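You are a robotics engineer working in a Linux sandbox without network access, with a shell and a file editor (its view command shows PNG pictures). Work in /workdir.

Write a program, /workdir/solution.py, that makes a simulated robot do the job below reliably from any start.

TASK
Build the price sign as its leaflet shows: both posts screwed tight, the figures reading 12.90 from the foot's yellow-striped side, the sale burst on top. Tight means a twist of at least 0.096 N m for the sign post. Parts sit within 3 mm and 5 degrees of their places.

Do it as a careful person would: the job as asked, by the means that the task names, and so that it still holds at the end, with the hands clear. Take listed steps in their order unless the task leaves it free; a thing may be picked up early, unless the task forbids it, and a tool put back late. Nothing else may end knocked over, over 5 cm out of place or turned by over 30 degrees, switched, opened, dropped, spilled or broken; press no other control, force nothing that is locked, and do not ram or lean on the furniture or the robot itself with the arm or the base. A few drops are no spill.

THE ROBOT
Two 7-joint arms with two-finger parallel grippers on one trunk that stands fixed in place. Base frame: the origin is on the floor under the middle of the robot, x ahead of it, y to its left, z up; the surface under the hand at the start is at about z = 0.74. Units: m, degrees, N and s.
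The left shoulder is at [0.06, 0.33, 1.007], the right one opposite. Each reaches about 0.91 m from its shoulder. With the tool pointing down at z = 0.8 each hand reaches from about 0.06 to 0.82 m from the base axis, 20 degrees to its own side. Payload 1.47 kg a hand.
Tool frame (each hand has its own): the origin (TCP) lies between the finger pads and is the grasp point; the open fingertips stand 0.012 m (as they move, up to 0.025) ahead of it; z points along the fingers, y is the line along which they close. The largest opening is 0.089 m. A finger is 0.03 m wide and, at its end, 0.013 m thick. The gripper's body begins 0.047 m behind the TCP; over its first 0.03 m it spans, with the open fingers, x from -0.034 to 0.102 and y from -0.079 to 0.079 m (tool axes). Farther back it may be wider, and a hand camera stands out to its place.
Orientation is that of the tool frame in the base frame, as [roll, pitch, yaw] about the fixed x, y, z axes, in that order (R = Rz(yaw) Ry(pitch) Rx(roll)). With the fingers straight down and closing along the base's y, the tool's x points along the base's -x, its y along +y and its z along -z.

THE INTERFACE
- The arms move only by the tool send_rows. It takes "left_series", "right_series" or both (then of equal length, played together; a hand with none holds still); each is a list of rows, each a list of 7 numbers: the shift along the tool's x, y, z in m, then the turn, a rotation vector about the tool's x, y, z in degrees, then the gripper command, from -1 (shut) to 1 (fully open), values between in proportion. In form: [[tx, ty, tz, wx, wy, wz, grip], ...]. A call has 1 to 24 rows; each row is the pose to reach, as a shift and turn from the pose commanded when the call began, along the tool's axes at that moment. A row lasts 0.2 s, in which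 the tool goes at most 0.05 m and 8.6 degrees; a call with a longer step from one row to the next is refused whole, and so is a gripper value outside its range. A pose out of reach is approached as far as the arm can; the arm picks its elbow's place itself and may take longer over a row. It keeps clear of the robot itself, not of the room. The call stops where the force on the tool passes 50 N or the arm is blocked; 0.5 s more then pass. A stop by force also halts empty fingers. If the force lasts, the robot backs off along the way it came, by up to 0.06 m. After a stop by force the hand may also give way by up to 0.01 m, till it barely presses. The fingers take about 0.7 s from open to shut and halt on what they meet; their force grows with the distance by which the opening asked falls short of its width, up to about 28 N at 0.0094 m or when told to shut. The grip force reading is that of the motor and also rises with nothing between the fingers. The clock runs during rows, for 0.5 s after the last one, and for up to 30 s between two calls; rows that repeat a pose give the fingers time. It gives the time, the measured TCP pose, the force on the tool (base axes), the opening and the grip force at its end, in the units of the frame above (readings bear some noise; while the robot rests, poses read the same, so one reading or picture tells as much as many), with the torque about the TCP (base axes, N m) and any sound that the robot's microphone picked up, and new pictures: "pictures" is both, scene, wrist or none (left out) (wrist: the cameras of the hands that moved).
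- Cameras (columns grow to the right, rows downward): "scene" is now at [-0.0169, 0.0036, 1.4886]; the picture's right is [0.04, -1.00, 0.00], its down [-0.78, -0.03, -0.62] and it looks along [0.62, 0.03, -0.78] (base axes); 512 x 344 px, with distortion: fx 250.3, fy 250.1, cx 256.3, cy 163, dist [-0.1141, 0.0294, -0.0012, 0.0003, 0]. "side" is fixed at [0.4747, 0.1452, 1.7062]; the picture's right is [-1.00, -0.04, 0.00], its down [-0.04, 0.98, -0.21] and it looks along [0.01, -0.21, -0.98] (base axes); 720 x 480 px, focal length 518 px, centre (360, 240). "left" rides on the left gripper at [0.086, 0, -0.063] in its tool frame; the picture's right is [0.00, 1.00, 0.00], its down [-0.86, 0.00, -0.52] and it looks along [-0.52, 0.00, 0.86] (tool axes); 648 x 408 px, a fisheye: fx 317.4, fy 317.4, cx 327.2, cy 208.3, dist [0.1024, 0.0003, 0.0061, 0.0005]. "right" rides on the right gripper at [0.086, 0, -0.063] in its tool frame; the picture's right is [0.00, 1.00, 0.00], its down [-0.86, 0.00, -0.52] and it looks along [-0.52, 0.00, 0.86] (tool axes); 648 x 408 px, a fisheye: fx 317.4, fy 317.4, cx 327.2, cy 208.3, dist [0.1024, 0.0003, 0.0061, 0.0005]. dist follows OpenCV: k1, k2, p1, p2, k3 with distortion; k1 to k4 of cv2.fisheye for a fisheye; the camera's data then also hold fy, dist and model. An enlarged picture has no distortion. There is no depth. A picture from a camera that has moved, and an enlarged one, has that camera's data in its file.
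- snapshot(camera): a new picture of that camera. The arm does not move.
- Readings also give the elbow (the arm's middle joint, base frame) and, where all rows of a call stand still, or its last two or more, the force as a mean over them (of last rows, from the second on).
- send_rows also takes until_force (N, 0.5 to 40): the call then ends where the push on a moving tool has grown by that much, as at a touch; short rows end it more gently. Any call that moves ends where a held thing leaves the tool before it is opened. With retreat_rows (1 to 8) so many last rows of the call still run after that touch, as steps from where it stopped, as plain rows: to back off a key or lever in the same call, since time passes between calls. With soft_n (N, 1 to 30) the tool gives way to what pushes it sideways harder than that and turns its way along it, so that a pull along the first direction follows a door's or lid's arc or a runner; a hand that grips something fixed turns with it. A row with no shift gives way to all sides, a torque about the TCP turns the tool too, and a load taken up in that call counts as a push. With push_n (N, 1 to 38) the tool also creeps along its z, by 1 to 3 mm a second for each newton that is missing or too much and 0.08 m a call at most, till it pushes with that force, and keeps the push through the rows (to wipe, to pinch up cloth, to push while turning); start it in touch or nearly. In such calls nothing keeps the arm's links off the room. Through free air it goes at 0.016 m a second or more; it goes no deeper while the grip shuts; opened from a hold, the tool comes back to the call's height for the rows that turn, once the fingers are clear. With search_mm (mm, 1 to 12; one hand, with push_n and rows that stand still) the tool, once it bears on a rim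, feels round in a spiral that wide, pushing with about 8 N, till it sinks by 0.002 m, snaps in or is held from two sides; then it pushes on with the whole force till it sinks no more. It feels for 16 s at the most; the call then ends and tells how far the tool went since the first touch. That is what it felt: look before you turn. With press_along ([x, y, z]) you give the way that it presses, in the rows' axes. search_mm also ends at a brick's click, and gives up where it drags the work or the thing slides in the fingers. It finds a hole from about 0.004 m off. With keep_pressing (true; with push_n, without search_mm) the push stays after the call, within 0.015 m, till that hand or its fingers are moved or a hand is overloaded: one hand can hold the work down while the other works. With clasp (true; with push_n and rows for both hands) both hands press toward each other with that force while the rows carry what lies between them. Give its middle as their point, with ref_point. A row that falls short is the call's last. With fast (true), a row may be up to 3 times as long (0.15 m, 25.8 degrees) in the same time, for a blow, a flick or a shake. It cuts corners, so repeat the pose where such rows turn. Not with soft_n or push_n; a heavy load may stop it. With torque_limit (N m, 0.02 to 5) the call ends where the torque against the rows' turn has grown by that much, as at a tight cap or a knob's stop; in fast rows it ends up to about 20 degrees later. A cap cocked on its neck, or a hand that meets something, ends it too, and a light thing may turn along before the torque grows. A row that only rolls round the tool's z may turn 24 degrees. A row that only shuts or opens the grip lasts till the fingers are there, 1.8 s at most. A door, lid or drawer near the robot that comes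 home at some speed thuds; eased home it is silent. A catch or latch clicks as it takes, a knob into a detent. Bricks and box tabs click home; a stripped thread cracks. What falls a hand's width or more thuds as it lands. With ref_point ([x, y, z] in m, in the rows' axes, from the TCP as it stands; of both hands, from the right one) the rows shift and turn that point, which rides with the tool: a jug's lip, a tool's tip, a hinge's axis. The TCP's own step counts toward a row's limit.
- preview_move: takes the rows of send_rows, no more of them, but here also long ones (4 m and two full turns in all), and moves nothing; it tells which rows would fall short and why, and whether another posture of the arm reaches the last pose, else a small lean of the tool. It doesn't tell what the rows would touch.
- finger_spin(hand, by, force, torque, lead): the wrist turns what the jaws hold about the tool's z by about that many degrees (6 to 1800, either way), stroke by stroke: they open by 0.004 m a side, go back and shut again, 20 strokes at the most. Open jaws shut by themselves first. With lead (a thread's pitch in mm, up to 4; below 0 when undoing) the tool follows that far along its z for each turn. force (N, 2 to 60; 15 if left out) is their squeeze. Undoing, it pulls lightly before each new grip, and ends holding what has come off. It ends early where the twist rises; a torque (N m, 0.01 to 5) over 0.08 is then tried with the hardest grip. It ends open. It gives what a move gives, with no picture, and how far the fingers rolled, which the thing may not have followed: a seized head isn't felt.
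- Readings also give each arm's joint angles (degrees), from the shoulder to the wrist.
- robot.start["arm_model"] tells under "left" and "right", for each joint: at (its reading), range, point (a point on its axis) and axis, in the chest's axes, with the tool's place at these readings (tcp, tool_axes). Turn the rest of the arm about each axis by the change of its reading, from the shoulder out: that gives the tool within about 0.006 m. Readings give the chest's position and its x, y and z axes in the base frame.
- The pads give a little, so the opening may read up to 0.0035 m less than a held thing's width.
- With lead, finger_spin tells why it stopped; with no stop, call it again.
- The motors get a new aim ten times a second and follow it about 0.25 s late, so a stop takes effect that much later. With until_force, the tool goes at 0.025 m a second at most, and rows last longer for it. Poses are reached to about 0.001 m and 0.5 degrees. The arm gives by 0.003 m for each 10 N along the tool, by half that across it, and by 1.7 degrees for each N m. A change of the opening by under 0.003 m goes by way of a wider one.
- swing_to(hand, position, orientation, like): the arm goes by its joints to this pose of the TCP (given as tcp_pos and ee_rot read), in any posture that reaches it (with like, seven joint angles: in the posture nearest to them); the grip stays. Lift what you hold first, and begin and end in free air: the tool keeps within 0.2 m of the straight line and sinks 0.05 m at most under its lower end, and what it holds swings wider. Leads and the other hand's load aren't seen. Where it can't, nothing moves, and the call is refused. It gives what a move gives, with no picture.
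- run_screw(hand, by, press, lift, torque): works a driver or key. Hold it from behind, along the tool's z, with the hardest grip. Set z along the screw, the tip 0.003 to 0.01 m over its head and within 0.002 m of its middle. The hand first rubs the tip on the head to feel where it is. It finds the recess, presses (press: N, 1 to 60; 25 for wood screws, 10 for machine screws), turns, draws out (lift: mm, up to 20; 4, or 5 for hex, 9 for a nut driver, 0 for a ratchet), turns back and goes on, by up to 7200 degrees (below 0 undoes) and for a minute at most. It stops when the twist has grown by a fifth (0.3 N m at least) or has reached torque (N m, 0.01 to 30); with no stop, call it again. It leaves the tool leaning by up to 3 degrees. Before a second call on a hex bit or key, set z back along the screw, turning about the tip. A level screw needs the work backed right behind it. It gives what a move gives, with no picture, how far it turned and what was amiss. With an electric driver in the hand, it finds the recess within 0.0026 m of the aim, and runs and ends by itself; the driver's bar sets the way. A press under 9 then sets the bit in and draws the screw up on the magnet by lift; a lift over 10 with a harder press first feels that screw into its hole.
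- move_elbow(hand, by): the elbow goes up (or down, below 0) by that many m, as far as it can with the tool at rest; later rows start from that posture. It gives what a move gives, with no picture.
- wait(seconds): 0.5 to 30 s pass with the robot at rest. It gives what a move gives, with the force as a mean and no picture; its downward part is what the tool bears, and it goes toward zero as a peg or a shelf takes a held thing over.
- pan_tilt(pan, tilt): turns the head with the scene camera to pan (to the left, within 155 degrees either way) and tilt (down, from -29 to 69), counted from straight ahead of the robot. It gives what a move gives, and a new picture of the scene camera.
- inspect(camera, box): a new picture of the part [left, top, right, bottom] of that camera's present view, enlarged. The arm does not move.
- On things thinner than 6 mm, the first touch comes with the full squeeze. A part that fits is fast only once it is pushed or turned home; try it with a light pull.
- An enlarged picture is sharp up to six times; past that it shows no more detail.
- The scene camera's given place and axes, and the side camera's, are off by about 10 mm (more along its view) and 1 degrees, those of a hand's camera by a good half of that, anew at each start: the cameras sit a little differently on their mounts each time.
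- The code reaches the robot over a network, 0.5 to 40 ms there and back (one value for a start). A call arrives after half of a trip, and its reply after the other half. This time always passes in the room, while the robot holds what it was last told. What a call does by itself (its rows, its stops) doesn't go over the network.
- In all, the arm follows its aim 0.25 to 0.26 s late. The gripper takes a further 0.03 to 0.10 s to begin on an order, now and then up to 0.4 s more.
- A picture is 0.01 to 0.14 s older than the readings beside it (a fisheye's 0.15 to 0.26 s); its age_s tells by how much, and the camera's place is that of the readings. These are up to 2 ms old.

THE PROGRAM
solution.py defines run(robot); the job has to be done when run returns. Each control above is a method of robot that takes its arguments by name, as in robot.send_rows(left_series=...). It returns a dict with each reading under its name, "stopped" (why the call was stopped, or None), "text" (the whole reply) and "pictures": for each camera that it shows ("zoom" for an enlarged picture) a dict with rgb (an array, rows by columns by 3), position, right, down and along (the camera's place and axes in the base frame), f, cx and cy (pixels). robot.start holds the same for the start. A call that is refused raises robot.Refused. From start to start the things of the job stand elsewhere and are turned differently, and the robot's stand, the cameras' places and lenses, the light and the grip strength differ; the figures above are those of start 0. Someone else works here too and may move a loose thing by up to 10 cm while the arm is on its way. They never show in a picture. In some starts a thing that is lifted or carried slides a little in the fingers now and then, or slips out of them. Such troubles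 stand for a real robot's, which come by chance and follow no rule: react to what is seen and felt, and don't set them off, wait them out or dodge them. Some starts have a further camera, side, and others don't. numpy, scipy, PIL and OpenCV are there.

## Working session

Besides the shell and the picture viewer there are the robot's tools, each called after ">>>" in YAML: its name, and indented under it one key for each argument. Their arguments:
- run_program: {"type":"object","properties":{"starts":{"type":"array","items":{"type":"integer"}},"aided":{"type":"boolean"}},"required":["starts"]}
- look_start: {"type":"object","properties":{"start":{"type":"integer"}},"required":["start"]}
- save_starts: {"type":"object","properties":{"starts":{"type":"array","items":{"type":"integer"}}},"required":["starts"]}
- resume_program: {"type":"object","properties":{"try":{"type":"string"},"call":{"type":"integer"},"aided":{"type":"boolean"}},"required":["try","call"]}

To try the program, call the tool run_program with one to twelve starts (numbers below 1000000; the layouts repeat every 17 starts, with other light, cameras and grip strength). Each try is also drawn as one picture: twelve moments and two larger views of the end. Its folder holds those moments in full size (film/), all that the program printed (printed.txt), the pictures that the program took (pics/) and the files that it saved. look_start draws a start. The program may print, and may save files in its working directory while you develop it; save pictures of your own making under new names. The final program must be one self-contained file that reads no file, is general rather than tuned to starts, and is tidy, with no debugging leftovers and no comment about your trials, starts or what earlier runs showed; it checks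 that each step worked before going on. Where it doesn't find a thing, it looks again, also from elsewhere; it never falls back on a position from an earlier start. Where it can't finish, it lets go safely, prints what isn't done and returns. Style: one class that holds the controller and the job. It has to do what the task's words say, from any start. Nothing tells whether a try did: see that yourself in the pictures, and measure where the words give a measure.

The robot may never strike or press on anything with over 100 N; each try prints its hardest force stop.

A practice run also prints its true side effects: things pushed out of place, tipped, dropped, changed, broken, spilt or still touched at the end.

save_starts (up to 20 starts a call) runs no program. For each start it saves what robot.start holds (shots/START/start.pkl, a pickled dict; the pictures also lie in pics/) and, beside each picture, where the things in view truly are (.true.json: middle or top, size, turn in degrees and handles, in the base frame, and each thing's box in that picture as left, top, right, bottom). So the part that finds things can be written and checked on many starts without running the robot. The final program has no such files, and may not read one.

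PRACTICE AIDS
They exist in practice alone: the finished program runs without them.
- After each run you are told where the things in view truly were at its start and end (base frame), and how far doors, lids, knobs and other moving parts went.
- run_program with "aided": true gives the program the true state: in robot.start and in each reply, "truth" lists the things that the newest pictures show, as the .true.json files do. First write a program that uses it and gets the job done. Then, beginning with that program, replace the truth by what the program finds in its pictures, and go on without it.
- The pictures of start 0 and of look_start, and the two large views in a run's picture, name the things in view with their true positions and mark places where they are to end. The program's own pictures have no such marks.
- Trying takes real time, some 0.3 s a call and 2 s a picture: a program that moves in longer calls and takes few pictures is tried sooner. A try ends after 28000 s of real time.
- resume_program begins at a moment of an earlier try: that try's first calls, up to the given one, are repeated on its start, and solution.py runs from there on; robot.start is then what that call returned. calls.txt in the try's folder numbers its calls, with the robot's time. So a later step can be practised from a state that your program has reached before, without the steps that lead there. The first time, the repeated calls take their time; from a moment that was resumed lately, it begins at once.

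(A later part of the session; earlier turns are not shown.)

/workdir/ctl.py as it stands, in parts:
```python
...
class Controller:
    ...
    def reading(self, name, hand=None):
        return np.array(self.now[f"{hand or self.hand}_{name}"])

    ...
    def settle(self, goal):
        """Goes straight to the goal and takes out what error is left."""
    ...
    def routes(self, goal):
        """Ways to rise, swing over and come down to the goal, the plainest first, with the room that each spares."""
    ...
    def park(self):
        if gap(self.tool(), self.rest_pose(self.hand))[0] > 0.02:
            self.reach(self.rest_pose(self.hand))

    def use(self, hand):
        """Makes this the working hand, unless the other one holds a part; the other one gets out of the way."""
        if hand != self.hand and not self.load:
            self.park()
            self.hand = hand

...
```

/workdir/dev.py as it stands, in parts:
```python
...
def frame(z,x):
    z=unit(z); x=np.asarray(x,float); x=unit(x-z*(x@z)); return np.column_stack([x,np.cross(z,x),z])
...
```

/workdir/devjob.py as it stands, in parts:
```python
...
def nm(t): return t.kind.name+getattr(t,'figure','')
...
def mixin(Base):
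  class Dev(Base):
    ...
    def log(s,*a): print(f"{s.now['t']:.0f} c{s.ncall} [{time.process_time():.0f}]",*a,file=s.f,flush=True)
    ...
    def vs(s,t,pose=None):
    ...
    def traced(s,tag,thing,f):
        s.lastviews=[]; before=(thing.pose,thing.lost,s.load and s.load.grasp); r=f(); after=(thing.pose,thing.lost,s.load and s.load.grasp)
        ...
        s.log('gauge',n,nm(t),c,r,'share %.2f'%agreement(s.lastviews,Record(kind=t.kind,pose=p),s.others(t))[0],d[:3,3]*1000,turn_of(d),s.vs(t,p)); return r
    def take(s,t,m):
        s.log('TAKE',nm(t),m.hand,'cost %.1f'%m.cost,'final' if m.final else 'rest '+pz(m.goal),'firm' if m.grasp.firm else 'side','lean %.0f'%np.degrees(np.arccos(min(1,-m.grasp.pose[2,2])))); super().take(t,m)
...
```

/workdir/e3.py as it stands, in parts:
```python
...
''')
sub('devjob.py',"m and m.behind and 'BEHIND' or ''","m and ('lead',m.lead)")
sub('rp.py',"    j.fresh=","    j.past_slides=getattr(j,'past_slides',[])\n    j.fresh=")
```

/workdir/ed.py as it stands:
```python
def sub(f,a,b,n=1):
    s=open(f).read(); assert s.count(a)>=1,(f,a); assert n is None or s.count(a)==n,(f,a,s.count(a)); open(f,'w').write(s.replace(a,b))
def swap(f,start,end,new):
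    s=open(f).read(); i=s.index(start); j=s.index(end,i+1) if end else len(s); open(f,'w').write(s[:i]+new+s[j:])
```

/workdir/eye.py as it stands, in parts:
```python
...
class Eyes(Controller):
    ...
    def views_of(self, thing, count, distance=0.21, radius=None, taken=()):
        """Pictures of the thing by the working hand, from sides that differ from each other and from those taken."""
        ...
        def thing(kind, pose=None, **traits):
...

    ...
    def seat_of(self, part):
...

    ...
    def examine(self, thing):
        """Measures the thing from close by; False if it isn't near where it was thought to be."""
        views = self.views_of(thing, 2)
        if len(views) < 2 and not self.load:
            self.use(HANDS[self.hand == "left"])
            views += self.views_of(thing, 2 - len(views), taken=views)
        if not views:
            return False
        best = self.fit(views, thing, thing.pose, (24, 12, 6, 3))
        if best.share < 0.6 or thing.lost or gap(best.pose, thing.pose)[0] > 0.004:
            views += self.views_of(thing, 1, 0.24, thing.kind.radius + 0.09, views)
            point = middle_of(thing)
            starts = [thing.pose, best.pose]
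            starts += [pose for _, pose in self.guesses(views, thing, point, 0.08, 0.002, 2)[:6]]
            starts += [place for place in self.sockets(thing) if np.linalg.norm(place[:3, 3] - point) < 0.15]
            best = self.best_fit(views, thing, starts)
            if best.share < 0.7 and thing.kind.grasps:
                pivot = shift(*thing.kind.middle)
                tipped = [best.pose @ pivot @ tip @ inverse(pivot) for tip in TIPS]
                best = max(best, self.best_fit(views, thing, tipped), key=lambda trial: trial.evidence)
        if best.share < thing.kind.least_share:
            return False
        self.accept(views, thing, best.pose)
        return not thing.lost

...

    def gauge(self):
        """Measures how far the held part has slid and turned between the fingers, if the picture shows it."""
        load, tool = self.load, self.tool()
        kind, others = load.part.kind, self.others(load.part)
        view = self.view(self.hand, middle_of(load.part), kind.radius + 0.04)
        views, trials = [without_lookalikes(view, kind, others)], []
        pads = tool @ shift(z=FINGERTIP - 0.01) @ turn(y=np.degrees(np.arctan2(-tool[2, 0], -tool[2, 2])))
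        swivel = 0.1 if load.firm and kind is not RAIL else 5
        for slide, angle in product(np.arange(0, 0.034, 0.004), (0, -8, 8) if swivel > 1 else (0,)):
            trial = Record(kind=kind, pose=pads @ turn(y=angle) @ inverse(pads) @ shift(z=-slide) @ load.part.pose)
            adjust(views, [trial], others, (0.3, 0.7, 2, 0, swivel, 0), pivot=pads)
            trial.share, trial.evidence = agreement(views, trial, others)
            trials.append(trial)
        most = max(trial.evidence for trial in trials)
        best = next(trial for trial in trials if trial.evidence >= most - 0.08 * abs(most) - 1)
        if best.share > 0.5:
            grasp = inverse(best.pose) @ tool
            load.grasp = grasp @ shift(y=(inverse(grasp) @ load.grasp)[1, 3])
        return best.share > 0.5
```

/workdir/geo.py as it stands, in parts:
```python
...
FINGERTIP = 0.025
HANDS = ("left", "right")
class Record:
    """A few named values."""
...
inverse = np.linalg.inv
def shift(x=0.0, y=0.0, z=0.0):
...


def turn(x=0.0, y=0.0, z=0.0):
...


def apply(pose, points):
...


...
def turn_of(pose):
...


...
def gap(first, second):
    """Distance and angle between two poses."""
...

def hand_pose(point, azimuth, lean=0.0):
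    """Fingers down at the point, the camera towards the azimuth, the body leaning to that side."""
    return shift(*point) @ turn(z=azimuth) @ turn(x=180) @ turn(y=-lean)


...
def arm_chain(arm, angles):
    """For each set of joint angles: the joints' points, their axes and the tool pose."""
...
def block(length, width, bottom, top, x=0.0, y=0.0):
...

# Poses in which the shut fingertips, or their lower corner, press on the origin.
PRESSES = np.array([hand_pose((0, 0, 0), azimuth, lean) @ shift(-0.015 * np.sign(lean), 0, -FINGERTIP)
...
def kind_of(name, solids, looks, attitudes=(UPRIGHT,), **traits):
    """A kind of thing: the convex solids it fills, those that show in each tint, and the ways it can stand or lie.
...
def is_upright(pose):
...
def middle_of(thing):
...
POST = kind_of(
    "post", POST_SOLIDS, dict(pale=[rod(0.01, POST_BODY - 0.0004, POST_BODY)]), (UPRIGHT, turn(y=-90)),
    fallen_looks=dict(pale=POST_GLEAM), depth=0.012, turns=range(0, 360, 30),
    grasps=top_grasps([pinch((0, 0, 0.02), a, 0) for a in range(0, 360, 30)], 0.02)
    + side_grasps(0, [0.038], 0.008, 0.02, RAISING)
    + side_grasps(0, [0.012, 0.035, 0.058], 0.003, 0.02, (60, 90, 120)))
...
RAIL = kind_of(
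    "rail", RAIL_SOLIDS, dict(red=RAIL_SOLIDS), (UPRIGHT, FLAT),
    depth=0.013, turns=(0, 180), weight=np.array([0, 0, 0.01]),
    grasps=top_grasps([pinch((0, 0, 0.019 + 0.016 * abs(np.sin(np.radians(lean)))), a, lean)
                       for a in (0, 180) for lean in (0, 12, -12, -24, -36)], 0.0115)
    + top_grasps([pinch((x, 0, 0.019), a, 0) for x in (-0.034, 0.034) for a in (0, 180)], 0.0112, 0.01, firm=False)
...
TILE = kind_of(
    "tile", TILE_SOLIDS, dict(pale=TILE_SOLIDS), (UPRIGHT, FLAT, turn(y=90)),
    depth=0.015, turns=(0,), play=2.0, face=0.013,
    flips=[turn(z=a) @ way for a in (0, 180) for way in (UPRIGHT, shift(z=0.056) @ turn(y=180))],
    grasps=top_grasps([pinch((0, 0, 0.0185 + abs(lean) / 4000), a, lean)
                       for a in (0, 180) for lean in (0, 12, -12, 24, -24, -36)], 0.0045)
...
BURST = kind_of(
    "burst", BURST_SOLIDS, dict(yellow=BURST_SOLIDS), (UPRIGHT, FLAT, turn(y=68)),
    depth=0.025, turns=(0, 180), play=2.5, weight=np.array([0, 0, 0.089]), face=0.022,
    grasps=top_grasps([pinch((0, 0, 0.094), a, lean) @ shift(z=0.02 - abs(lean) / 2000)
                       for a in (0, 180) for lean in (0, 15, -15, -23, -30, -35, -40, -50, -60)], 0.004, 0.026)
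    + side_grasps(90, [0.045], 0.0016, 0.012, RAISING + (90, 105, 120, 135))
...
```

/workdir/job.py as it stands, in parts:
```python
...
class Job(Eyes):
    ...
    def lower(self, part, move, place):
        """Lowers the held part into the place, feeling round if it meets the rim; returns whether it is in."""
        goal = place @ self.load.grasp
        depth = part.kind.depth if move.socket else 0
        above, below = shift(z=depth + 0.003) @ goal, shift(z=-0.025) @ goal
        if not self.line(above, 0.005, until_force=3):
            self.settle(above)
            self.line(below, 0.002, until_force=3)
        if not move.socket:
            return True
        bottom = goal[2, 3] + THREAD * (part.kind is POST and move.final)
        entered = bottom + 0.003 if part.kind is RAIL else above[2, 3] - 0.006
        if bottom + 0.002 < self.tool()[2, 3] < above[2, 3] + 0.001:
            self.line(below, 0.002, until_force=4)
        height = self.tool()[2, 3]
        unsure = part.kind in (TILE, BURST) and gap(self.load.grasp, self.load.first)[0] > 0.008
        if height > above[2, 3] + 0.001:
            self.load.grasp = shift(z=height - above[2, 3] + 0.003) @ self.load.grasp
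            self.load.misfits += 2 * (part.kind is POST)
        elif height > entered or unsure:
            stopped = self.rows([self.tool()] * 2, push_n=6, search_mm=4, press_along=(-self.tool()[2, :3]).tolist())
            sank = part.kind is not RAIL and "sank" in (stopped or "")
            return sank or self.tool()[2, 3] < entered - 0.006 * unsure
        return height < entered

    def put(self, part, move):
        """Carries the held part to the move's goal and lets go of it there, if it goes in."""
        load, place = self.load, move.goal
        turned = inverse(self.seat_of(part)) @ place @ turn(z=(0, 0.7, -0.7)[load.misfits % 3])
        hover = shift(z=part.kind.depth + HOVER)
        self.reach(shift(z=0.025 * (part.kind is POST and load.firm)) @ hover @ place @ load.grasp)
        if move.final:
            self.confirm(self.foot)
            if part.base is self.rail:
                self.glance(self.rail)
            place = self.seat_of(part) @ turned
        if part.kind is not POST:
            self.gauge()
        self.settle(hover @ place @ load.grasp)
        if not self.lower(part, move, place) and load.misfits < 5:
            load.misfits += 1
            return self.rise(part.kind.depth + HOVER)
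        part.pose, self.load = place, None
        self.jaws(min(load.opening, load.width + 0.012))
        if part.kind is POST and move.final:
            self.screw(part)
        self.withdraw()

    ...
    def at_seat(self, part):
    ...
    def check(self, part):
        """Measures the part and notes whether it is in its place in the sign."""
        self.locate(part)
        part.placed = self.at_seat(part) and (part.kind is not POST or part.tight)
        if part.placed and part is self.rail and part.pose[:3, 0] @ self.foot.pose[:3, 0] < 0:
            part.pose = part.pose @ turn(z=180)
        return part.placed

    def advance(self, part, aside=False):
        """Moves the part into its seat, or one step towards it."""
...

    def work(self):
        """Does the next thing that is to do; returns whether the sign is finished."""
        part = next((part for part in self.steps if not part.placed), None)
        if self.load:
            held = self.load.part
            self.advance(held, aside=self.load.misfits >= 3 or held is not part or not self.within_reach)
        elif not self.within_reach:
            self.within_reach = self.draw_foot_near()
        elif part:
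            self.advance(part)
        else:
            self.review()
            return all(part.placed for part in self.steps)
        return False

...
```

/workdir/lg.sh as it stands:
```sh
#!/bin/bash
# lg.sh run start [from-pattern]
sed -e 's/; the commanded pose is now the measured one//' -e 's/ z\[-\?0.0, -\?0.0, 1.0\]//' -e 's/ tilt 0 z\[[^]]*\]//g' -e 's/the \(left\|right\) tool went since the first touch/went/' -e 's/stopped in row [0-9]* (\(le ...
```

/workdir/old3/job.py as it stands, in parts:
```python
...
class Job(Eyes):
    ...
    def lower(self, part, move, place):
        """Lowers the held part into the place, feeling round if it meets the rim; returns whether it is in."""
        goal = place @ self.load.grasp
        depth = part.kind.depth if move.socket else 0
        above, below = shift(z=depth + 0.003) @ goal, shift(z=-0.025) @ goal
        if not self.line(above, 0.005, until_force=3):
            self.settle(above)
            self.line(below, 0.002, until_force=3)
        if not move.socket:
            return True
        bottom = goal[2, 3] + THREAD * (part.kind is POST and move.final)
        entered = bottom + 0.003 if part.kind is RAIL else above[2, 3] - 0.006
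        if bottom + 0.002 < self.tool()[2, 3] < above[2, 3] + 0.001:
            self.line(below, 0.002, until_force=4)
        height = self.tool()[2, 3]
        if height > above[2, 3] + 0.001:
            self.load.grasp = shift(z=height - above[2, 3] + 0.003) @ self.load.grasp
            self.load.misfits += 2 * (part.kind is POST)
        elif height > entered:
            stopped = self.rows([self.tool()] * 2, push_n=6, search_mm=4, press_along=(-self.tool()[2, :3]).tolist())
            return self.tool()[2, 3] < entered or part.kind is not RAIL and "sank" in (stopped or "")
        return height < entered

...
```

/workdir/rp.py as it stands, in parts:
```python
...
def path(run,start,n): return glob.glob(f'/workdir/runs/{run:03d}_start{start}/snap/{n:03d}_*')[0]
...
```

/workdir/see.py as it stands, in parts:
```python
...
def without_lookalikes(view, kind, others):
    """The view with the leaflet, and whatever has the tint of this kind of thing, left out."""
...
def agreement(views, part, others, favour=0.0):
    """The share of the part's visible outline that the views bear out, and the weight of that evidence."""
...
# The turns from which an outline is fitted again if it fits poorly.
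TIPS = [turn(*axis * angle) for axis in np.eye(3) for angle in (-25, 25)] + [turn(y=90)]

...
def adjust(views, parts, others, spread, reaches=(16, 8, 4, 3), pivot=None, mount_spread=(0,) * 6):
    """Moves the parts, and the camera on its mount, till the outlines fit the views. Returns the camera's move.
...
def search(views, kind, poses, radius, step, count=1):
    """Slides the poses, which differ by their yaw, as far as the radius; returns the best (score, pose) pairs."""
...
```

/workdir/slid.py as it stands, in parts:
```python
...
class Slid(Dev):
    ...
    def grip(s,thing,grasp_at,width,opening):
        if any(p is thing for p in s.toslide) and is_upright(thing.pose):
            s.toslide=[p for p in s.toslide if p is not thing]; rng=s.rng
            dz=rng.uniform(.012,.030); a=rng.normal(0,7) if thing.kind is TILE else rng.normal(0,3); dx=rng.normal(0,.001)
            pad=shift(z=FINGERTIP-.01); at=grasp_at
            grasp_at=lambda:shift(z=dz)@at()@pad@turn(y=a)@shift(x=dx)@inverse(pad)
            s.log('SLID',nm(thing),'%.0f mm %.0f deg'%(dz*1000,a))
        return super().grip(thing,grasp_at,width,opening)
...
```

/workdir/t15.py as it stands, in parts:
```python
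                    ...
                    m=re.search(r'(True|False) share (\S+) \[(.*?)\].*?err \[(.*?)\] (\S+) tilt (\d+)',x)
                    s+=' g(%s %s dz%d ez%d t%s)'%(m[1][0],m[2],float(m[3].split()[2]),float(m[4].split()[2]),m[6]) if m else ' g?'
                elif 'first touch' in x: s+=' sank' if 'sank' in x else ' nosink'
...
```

```bash
cd /workdir && cat > e5.py <<'EOF'
from ed import *
sub('job.py','''        unsure = part.kind in (TILE, BURST) and gap(self.load.grasp, self.load.first)[0] > 0.008
''','')
sub('job.py','''        elif height > entered or unsure:''','''        elif height > entered:''')
sub('job.py','''            sank = part.kind is not RAIL and "sank" in (stopped or "")
            return sank or self.tool()[2, 3] < entered - 0.006 * unsure
''','''            return self.tool()[2, 3] < entered or part.kind is not RAIL and "sank" in (stopped or "")
''')
sub('job.py','''        self.settle(hover @ place @ load.grasp)
        if not self.lower''','''        self.settle(hover @ place @ load.grasp)
        if part.kind in (TILE, BURST) and load.firm and (load.misfits or gap(load.grasp, load.first)[0] > 0.007):
            self.gauge_from_side()
            self.settle(hover @ place @ load.grasp)
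        if not self.lower''')
swap('eye.py','    def gauge(self',None,'''    def fit_grasp(self, views, others, grasp, angles, spread):
        """Fits the held part to the views, slid and turned in the fingers from that grasp; returns whether it fits."""
        load, tool, trials = self.load, self.tool(), []
        kind = load.part.kind
        views = [without_lookalikes(view, kind, others) for view in views]
        pads = tool @ shift(z=FINGERTIP - 0.01) @ turn(y=np.degrees(np.arctan2(-tool[2, 0], -tool[2, 2])))
        for slide, angle in product(np.arange(0, 0.038, 0.004), angles):
            swivel = pads @ turn(y=angle) @ inverse(pads)
            trial = Record(kind=kind, pose=swivel @ shift(z=-slide) @ tool @ inverse(grasp))
            adjust(views, [trial], others, spread, pivot=pads)
            trial.share, trial.evidence = agreement(views, trial, others)
            trials.append(trial)
        most = max(trial.evidence for trial in trials)
        best = next(trial for trial in trials if trial.evidence >= most - 0.08 * abs(most) - 1)
        if best.share > 0.5:
            fitted = inverse(best.pose) @ tool
            load.grasp = fitted @ shift(y=(inverse(fitted) @ grasp)[1, 3])
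        return best.share > 0.5

    def gauge(self):
        """Measures, with the holding hand's camera, how far the held part has slid between the fingers."""
        load, part = self.load, self.load.part
        view = self.view(self.hand, middle_of(part), part.kind.radius + 0.04)
        angles, swivel = ((0,), 0.1) if load.firm and part.kind is not RAIL else ((0, -8, 8), 5)
        return self.fit_grasp([view], self.others(part), load.grasp, angles, (0.3, 0.7, 2, 0, swivel, 0))

    def arm_in_the_way(self):
        """The working hand and its forearm, as a thing that the other hand has to look and move round."""
        joints = arm_chain(self.arms[self.hand], self.reading("joint angles")[None])[0][0]
        forearm = apply(inverse(self.tool()), np.linspace(joints[3], joints[5], 6))
        solids = SHUT_HAND + [block(0.1, 0.1, -0.05, 0.05) + point for point in forearm]
        return Record(kind=kind_of("arm", solids, {}), pose=self.tool(), lost=False)

    def gauge_from_side(self):
        """Has the other hand's camera measure how the held part has slid and turned, as only its flat side shows."""
        load, holder = self.load, self.hand
        self.things.append(self.arm_in_the_way())
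        others = self.others(load.part)
        self.load, self.hand = None, other_hand(holder)
        try:
            views = self.views_of(load.part, 2, radius=load.part.kind.radius + 0.06)
            self.park()
        finally:
            self.load, self.hand = load, holder
            self.things.pop()
        return bool(views) and self.fit_grasp(views, others, load.first, (0, -8, 8, -16, 16), (2, 0.5, 2, 0, 4, 0))
''')
sub('eye.py','self.use(HANDS[self.hand == "left"])','self.use(other_hand(self.hand))')
sub('geo.py','''def hand_pose(point''','''def other_hand(hand):
    return HANDS[hand == "left"]


def hand_pose(point''')
sub('geo.py','''# Poses in which the shut fingertips''','''# The fingers, shut on a thin part, and the rest of the hand, in the tool frame.
SHUT_HAND = [block(0.032, 0.034, -0.047, 0.026), block(0.16, 0.17, -0.27, -0.04, 0.04)]

# Poses in which the shut fingertips''')
sub('job.py','''        part.placed = self.at_seat(part) and (part.kind is not POST or part.tight)
''','''        borne = part.tight if part.kind is POST else part is self.rail or self.rail.placed
        part.placed = borne and self.at_seat(part)
''')
sub('job.py','''        elif part:
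            self.advance(part)
''','''        elif part is self.rail and (riders := self.riders()):
            self.advance(riders[0], aside=True)
        elif part:
            self.advance(part)
''')
sub('job.py','''    def work(self):''','''    def riders(self):
        """The parts that stand in the rail; they have to come out before it can be fitted anew."""
        return [part for part in self.steps if part.base is self.rail and is_upright(part.pose)
                and gap(part.pose, self.seat_of(part))[0] < 0.02]

    def work(self):''')
sub('devjob.py','''    def take(s,t,m):''','''    def gauge_from_side(s):
        t=s.load.part; g=s.load.first; r,n=s.traced('side',t,lambda:super(Dev,s).gauge_from_side()); d=g@inverse(s.load.grasp); p=s.tool()@inverse(s.load.grasp)
        s.log('gauge',n,nm(t),'SIDE',len(s.lastviews),r,'share %.2f'%(agreement(s.lastviews,Record(kind=t.kind,pose=p),s.others(t)+[s.arm_in_the_way()])[0] if s.lastviews else 0),d[:3,3]*1000,turn_of(d),s.vs(t,p),'mine %.1f'%np.degrees(np.arccos(min(1,p[2,2])))); return r
    def take(s,t,m):''')
EOF
PYTHONPATH=. python e5.py; python -c "import slid"; f(){ ./lg.sh 35 $1 175 | grep -v "route (\|touch\|conf .* None\|exam .* foot\|exam .* rail\|PLACED" | sed -e 's/^[0-9]* c[0-9]* \[[0-9]*\] //' -e 's/\(\.[0-9]\)[0-9]*/\1/g' | awk "/SLID $2/{p=1} p" | sed -n "$3"; echo; }; f 1109 tile2 8,19p; f 1101 tile1 8,24p;  f 1103 burst 1,14p
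```

```text
likely tile2 [(0.5, [755, 452, 758]), (0.5, [546, 364, 784])]
exam 35 tile2 l False 3 share 0.0 [735.2 432.7 758. ] yaw 45.0 z[-1.0, 0.0, 0.0] | err [ 136. 360.5 -119. ] 39.0 tilt 40 z[0.8, 0.9] <<<<<
exam 36 tile2 l False 3 share 0.0 [546.5 363.5 756. ] yaw 37.5 | err [107.8 259.5 -93. ] 31.5 tilt 40 z[0.8, 0.9] <<<<<
exam 37 tile2 l True 3 share 0.8 [636.3 97. 855.6] yaw 5.5 z[0.6, 0.0, 0.7] | err [ 0.1 -0. 0.1] -0.5 tilt 40 z[0.8, 0.9]
MISHAP the tile is not in its place
exam 40 tile1 l True 2 share 0.9 [582.7 88. 842. ] yaw 9.4 z[0.0, -0.0, 1.0] | err [ 0.3 -0. -0.1] -0.6 tilt 5 z[0.8, 0.8]
exam 41 tile2 l True 2 share 0.7 [636.2 96.8 855.6] yaw 6.4 z[0.6, 0.0, 0.7] | err [-0. 0. 0.1] 0.4 tilt 40 z[0.8, 0.9]
TAKE tile2 left cost 1.6 final firm lean 12
MISHAP the fingers missed the tile
exam 44 tile1 l True 2 share 0.7 [582.1 87.3 842. ] yaw 9.8 z[-0.0, -0.0, 1.0] | err [-0.2 -0.1 -0. ] -0.2 tilt 4 z[0.8, 0.8]
exam 45 tile2 l True 2 share 0.8 [635.6 97.2 855.8] yaw 9.0 z[0.6, 0.0, 0.7] | err [-0.2 -0. 0.6] 0.0 tilt 39 z[0.8, 0.9]
TAKE tile2 left cost 2.2 final firm lean 12

lower tile1 True off [-0.6 3. 2.8]
exam 27 tile1 l False 3 share 0.0 [522.8 118.7 842. ] yaw -49.9 | err [-5.3 4.2 -2. ] -7.9 tilt 54 z[0.8, 0.9] <<<<<
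likely tile1 [(0.5, [587, 370, 742]), (0.5, [412, 288, 768])]
exam 28 tile1 l False 3 share 0.0 [567.7 350.2 742.2] yaw 135.0 z[0.0, 1.0, 0.0] | err [ 64.5 258. -129.8] 177.0 tilt 54 z[0.8, 0.9] <<<<<
exam 29 tile1 l False 3 share 0.0 [411.5 287.5 740. ] yaw 37.5 | err [ 18.4 207.1 -104. ] 79.5 tilt 54 z[0.8, 0.9] <<<<<
exam 30 tile1 l False 3 share 0.0 [522.8 118.7 842. ] yaw -49.9 | err [-5.3 4.2 -2. ] -7.9 tilt 54 z[0.8, 0.9] <<<<<
likely tile1 [(0.3, [313, 196, 758])]
exam 31 tile1 l False 3 share 0.0 [293.7 175.7 758.2] yaw 135.0 z[0.0, 1.0, 0.0] | err [-209.5 83.5 -113.8] 177.0 tilt 54 z[0.8, 0.9] <<<<<
likely tile1 [(0.6, [615, -15, 742]), (0.5, [511, -5, 758])]
exam 32 tile1 l False 3 share 0.0 [590.8 -29. 742.2] yaw 120.0 z[0.0, 1.0, 0.0] | err [ 92. -127. -129.8] 162.0 tilt 54 z[0.8, 0.9] <<<<<
exam 33 tile1 l False 3 share 0.0 [497. 19.2 758.2] yaw 30.0 z[0.0, 1.0, 0.0] | err [ -12. -117. -113.8] 72.0 tilt 54 z[0.8, 0.9] <<<<<
likely tile1 [(0.5, [401, 143, 758]), (0.5, [433, 138, 784])]
exam 34 tile1 l True 3 share 0.4 [289.6 171.6 746.5] yaw 135.1 z[0.4, 0.8, -0.0] | err [-213.7 79.4 -125.6] 177.1 tilt 54 z[0.8, 0.9] <<<<<
MISHAP the tile is not in its place
TAKE rail left cost 0.0 final firm lean 0
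gauge 40 rail True share 0.7 [ 0. -0. -3.6] [-0. -1.1 -0. ] | err [-0.3 0.1 -3.3] 0.4 tilt 1 z[0.8, 0.9] <<<<<
lower rail True off [-0.4 0.1 -1.9]

SLID burst 26 mm -0 deg
gauge 99 burst True share 0.8 [ 0. 0. -11.4] [ 0. -0. -0.] | err [-0.3 -0.2 22.1] 0.3 <<<<<
! send_rows ['went: [0.0, 0.0, -0.0]']
lower burst False off [-0.8 1.1 20.9]
gauge 102 burst True share 0.8 [ 0. -0. -3.6] [-0. -0. -0.] | err [-0.9 -0.1 17.8] 0.1 tilt 1 z[0.8, 1.0] <<<<<
lower burst False off [ 0.2 0.7 41.4]
route None
UNREACHED left [ 250. 360. 1080.] yaw -120.0 z[0.0, 0.0, -1.0] [ 44. 29.8 -19.5 74.7 -19.4 84.9 107.3] [ 34.5 -63.3 -20. 139.1 -18.2 102.2 -98.8]
END ['burst']
```

```bash
cd /workdir && grep -v "route (" runs/035_start1109/log.txt | awk '/exam 41 tile2/{p=1} p' | grep "TAKE\|touch\|shut\|MISHAP" | sed -e 's/^[0-9]* c[0-9]* \[[0-9]*\] *//' | head -16 | cut -c1-70 | tr '\n' '|'; echo; cat > t18.py <<'EOF'
import glob,re,numpy as np
good,bad=[],[]
for f in sorted(glob.glob('runs/0[23]*/log.txt')):
    if f[5:8]=='034': continue
    for l in open(f):
        m=re.search(r'exam (\d+) (tile\d|burst|rail|post) \w True (\d) share (\S+).*?err \[(.*?)\]',l)
        if m:
            e=np.linalg.norm(np.array(m[5].split(),float)); (bad if e>8 else good).append((float(m[4]),m[2][:4],m[3],f[6:8]+':'+f[14:-8]+':'+m[1],round(e)))
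print('bad',[(b[0],b[1],b[4]) for b in sorted(bad)]); print('good 3-view low',[(g[0],g[1]) for g in sorted(good) if g[0]<.58 and g[2]=='3'],len(good))
EOF
python t18.py; cat > t19.py <<'EOF'
from feas import *
class K(J):
    def views_of(s,t,c,*a,**k): r=s.vv[:c]; s.vv=s.vv[c:]; return r
for a in sys.argv[1:]:
    j,t,vs=load(path(*map(int,a.split(':'))),K); j.vv=vs; t0=time.time(); r=j.examine(t)
    print(a,r,'%.2f'%agreement(vs,t,j.others(t))[0],Dev.vs(j,t),'%.0fs'%(time.time()-t0))
EOF
python t19.py 35:1101:27 35:1101:30 35:1109:34 30:95:60 30:92:58
```

```text
TAKE tile2 left cost 1.6 final firm lean 12|shut 0.008 [ 0.3 -2.5 -0.6]|MISHAP the fingers missed the tile|touch 200.0 above aim|TAKE tile2 left cost 2.2 final firm lean 12|shut 0.0079 [ 0.8 -2.   0.5]|MISHAP the fingers missed the tile|touch 200.0 above aim|TAKE tile2 left cost 2.8 final firm lean 12|shut 0.008 [ 0.3 -3.2 -0.1]|MISHAP the fingers missed the tile|touch 199.9 above aim|TAKE tile2 left cost 3.2 final firm lean 12|shut 0.0078 [-0.3 -2.6  0.6]|MISHAP the fingers missed the tile|touch 199.9 above aim|
bad [(0.44, 'tile', 260), (0.47, 'tile', 142), (0.51, 'tile', 13), (0.53, 'tile', 488), (0.54, 'tile', 14), (0.54, 'tile', 14), (0.55, 'rail', 23), (0.55, 'tile', 13), (0.56, 'tile', 14), (0.56, 'tile', 13), (0.56, 'tile', 13), (0.57, 'tile', 11), (0.57, 'tile', 13), (0.58, 'tile', 14), (0.58, 'tile', 13), (0.59, 'tile', 14), (0.61, 'tile', 14), (0.61, 'tile', 14), (0.62, 'tile', 14), (0.64, 'tile', 14), (0.65, 'tile', 14), (0.66, 'burs', 59), (0.66, 'tile', 14), (0.66, 'tile', 13), (0.66, 'tile', 15), (0.67, 'tile', 14), (0.67, 'tile', 14), (0.68, 'tile', 14), (0.68, 'tile', 14), (0.68, 'tile', 9), (0.69, 'tile', 14)]
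good 3-view low [(0.45, 'burs'), (0.47, 'post'), (0.47, 'tile'), (0.48, 'tile'), (0.49, 'tile'), (0.52, 'tile'), (0.55, 'post'), (0.55, 'tile'), (0.56, 'tile'), (0.57, 'tile'), (0.57, 'tile')] 1888
35:1101:27 False 0.09 | err [-5.264  4.214 -2.   ] -7.9 tilt 54 z[0.84, 0.903] <<<<< 2s
35:1101:30 False 0.08 | err [-5.264  4.214 -2.   ] -7.9 tilt 54 z[0.84, 0.903] <<<<< 1s
35:1109:34 False 0.09 | err [ 7.     1.597 -7.   ] 4.1 tilt 40 z[0.844, 0.91] <<<<< 1s
30:95:60 True 0.85 | err [-0.19   0.25  -0.131] -0.2 tilt 61 z[0.842, 0.9] 2s
30:92:58 True 0.94 | err [ 0.363 -0.234  0.542] -0.3 tilt 63 z[0.715, 0.868] 4s
```

```bash
cd /workdir && cat > e6.py <<'EOF'
from ed import *
sub('eye.py','''                tipped = [best.pose @ pivot @ tip @ inverse(pivot) for tip in TIPS]
''','''                tipped = [pose @ pivot @ tip @ inverse(pivot) for pose, tip in product((best.pose, thing.pose), TIPS)]
''')
sub('see.py','for angle in (-25, 25)] + [turn(y=90)]','for angle in (-25, 25)] + [turn(y=a) for a in (-55, 55, 90)]')
EOF
PYTHONPATH=. python e6.py; python t19.py 35:1101:27 35:1101:30 35:1109:34 30:95:60 30:92:58 30:87:41 35:1101:28 35:1101:29 35:1101:31 35:1101:33 35:1109:35 35:1109:36; sed -i 's/rng.normal(0,7) if/rng.normal(0,6) if/' slid.py; sed -i "s/dz%d ez%d t%s)'%(m\[1\]\[0\]/dz%d ez%d t%s)'%('S'*('SIDE' in x)+m[1][0]/" t15.py
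```

```text
35:1101:27 True 0.91 | err [-0.059  0.49  -0.43 ] 0.8 tilt 54 z[0.84, 0.903] 3s
35:1101:30 True 0.90 | err [-0.375  0.24  -0.172] 0.9 tilt 54 z[0.84, 0.903] 4s
35:1109:34 True 0.83 | err [ 0.02   0.118 -0.263] 0.3 tilt 40 z[0.844, 0.91] 2s
30:95:60 True 0.85 | err [-0.031  0.105 -0.046] -0.1 tilt 61 z[0.842, 0.9] 2s
30:92:58 True 0.94 | err [ 0.363 -0.234  0.542] -0.3 tilt 63 z[0.715, 0.868] 4s
30:87:41 True 0.57 | err [-1.568 -0.002 -9.151] 50.0 tilt 23 z[0.757, 0.81] <<<<< 4s
35:1101:28 False 0.00 | err [  64.5   258.   -129.75] 177.0 tilt 54 z[0.84, 0.903] <<<<< 3s
35:1101:29 False 0.05 | err [  18.379  207.11  -104.   ] 79.5 tilt 54 z[0.84, 0.903] <<<<< 4s
35:1101:31 False 0.00 | err [-209.5    83.5  -113.75] 177.0 tilt 54 z[0.84, 0.903] <<<<< 4s
35:1101:33 False 0.00 | err [ -12.   -117.   -113.75] 72.0 tilt 54 z[0.84, 0.903] <<<<< 3s
35:1109:35 False 0.00 | err [ 136.   360.5 -119. ] 39.0 tilt 40 z[0.844, 0.91] <<<<< 1s
35:1109:36 False 0.01 | err [107.761 259.531 -93.   ] 31.5 tilt 40 z[0.844, 0.91] <<<<< 2s
```

```bash
cd /workdir && cat > t20.py <<'EOF'
from feas import *
class K(J):
    def travel(s,g):
        ok=any(r.spare>0 for r in s.routes(g)); print(' travel',s.hand,ok,pz(g)); return ok
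    def jaws(s,o): pass
    def view(s,c,p,r): return s.vv[0]
j,t,vs=load(path(35,1104,int(sorted(glob.glob('runs/035_start1104/snap/*gauge_tile1*'))[0].split('/')[-1][:3])),K); j.vv=vs
t0=time.time(); print(j.gauge(),j.gauge_from_side(),j.hand,len(j.things),time.time()-t0); print([nm(p) for p in j.riders()])
EOF
python t20.py; cat solution.py
```

```text
 travel left True [ 432.9  165.  1087.7] yaw 120.0 z[-0.45, 0.0, -0.89]
 travel left True [ 498.2  188.8 1087.7] yaw 100.0 z[-0.45, 0.0, -0.89]
True False right 15 0.8881347179412842
[]
import sys; sys.path.insert(0,'/workdir')
from slid import *
def run(robot):
    d=Slid(robot); d.go(d.run)
```

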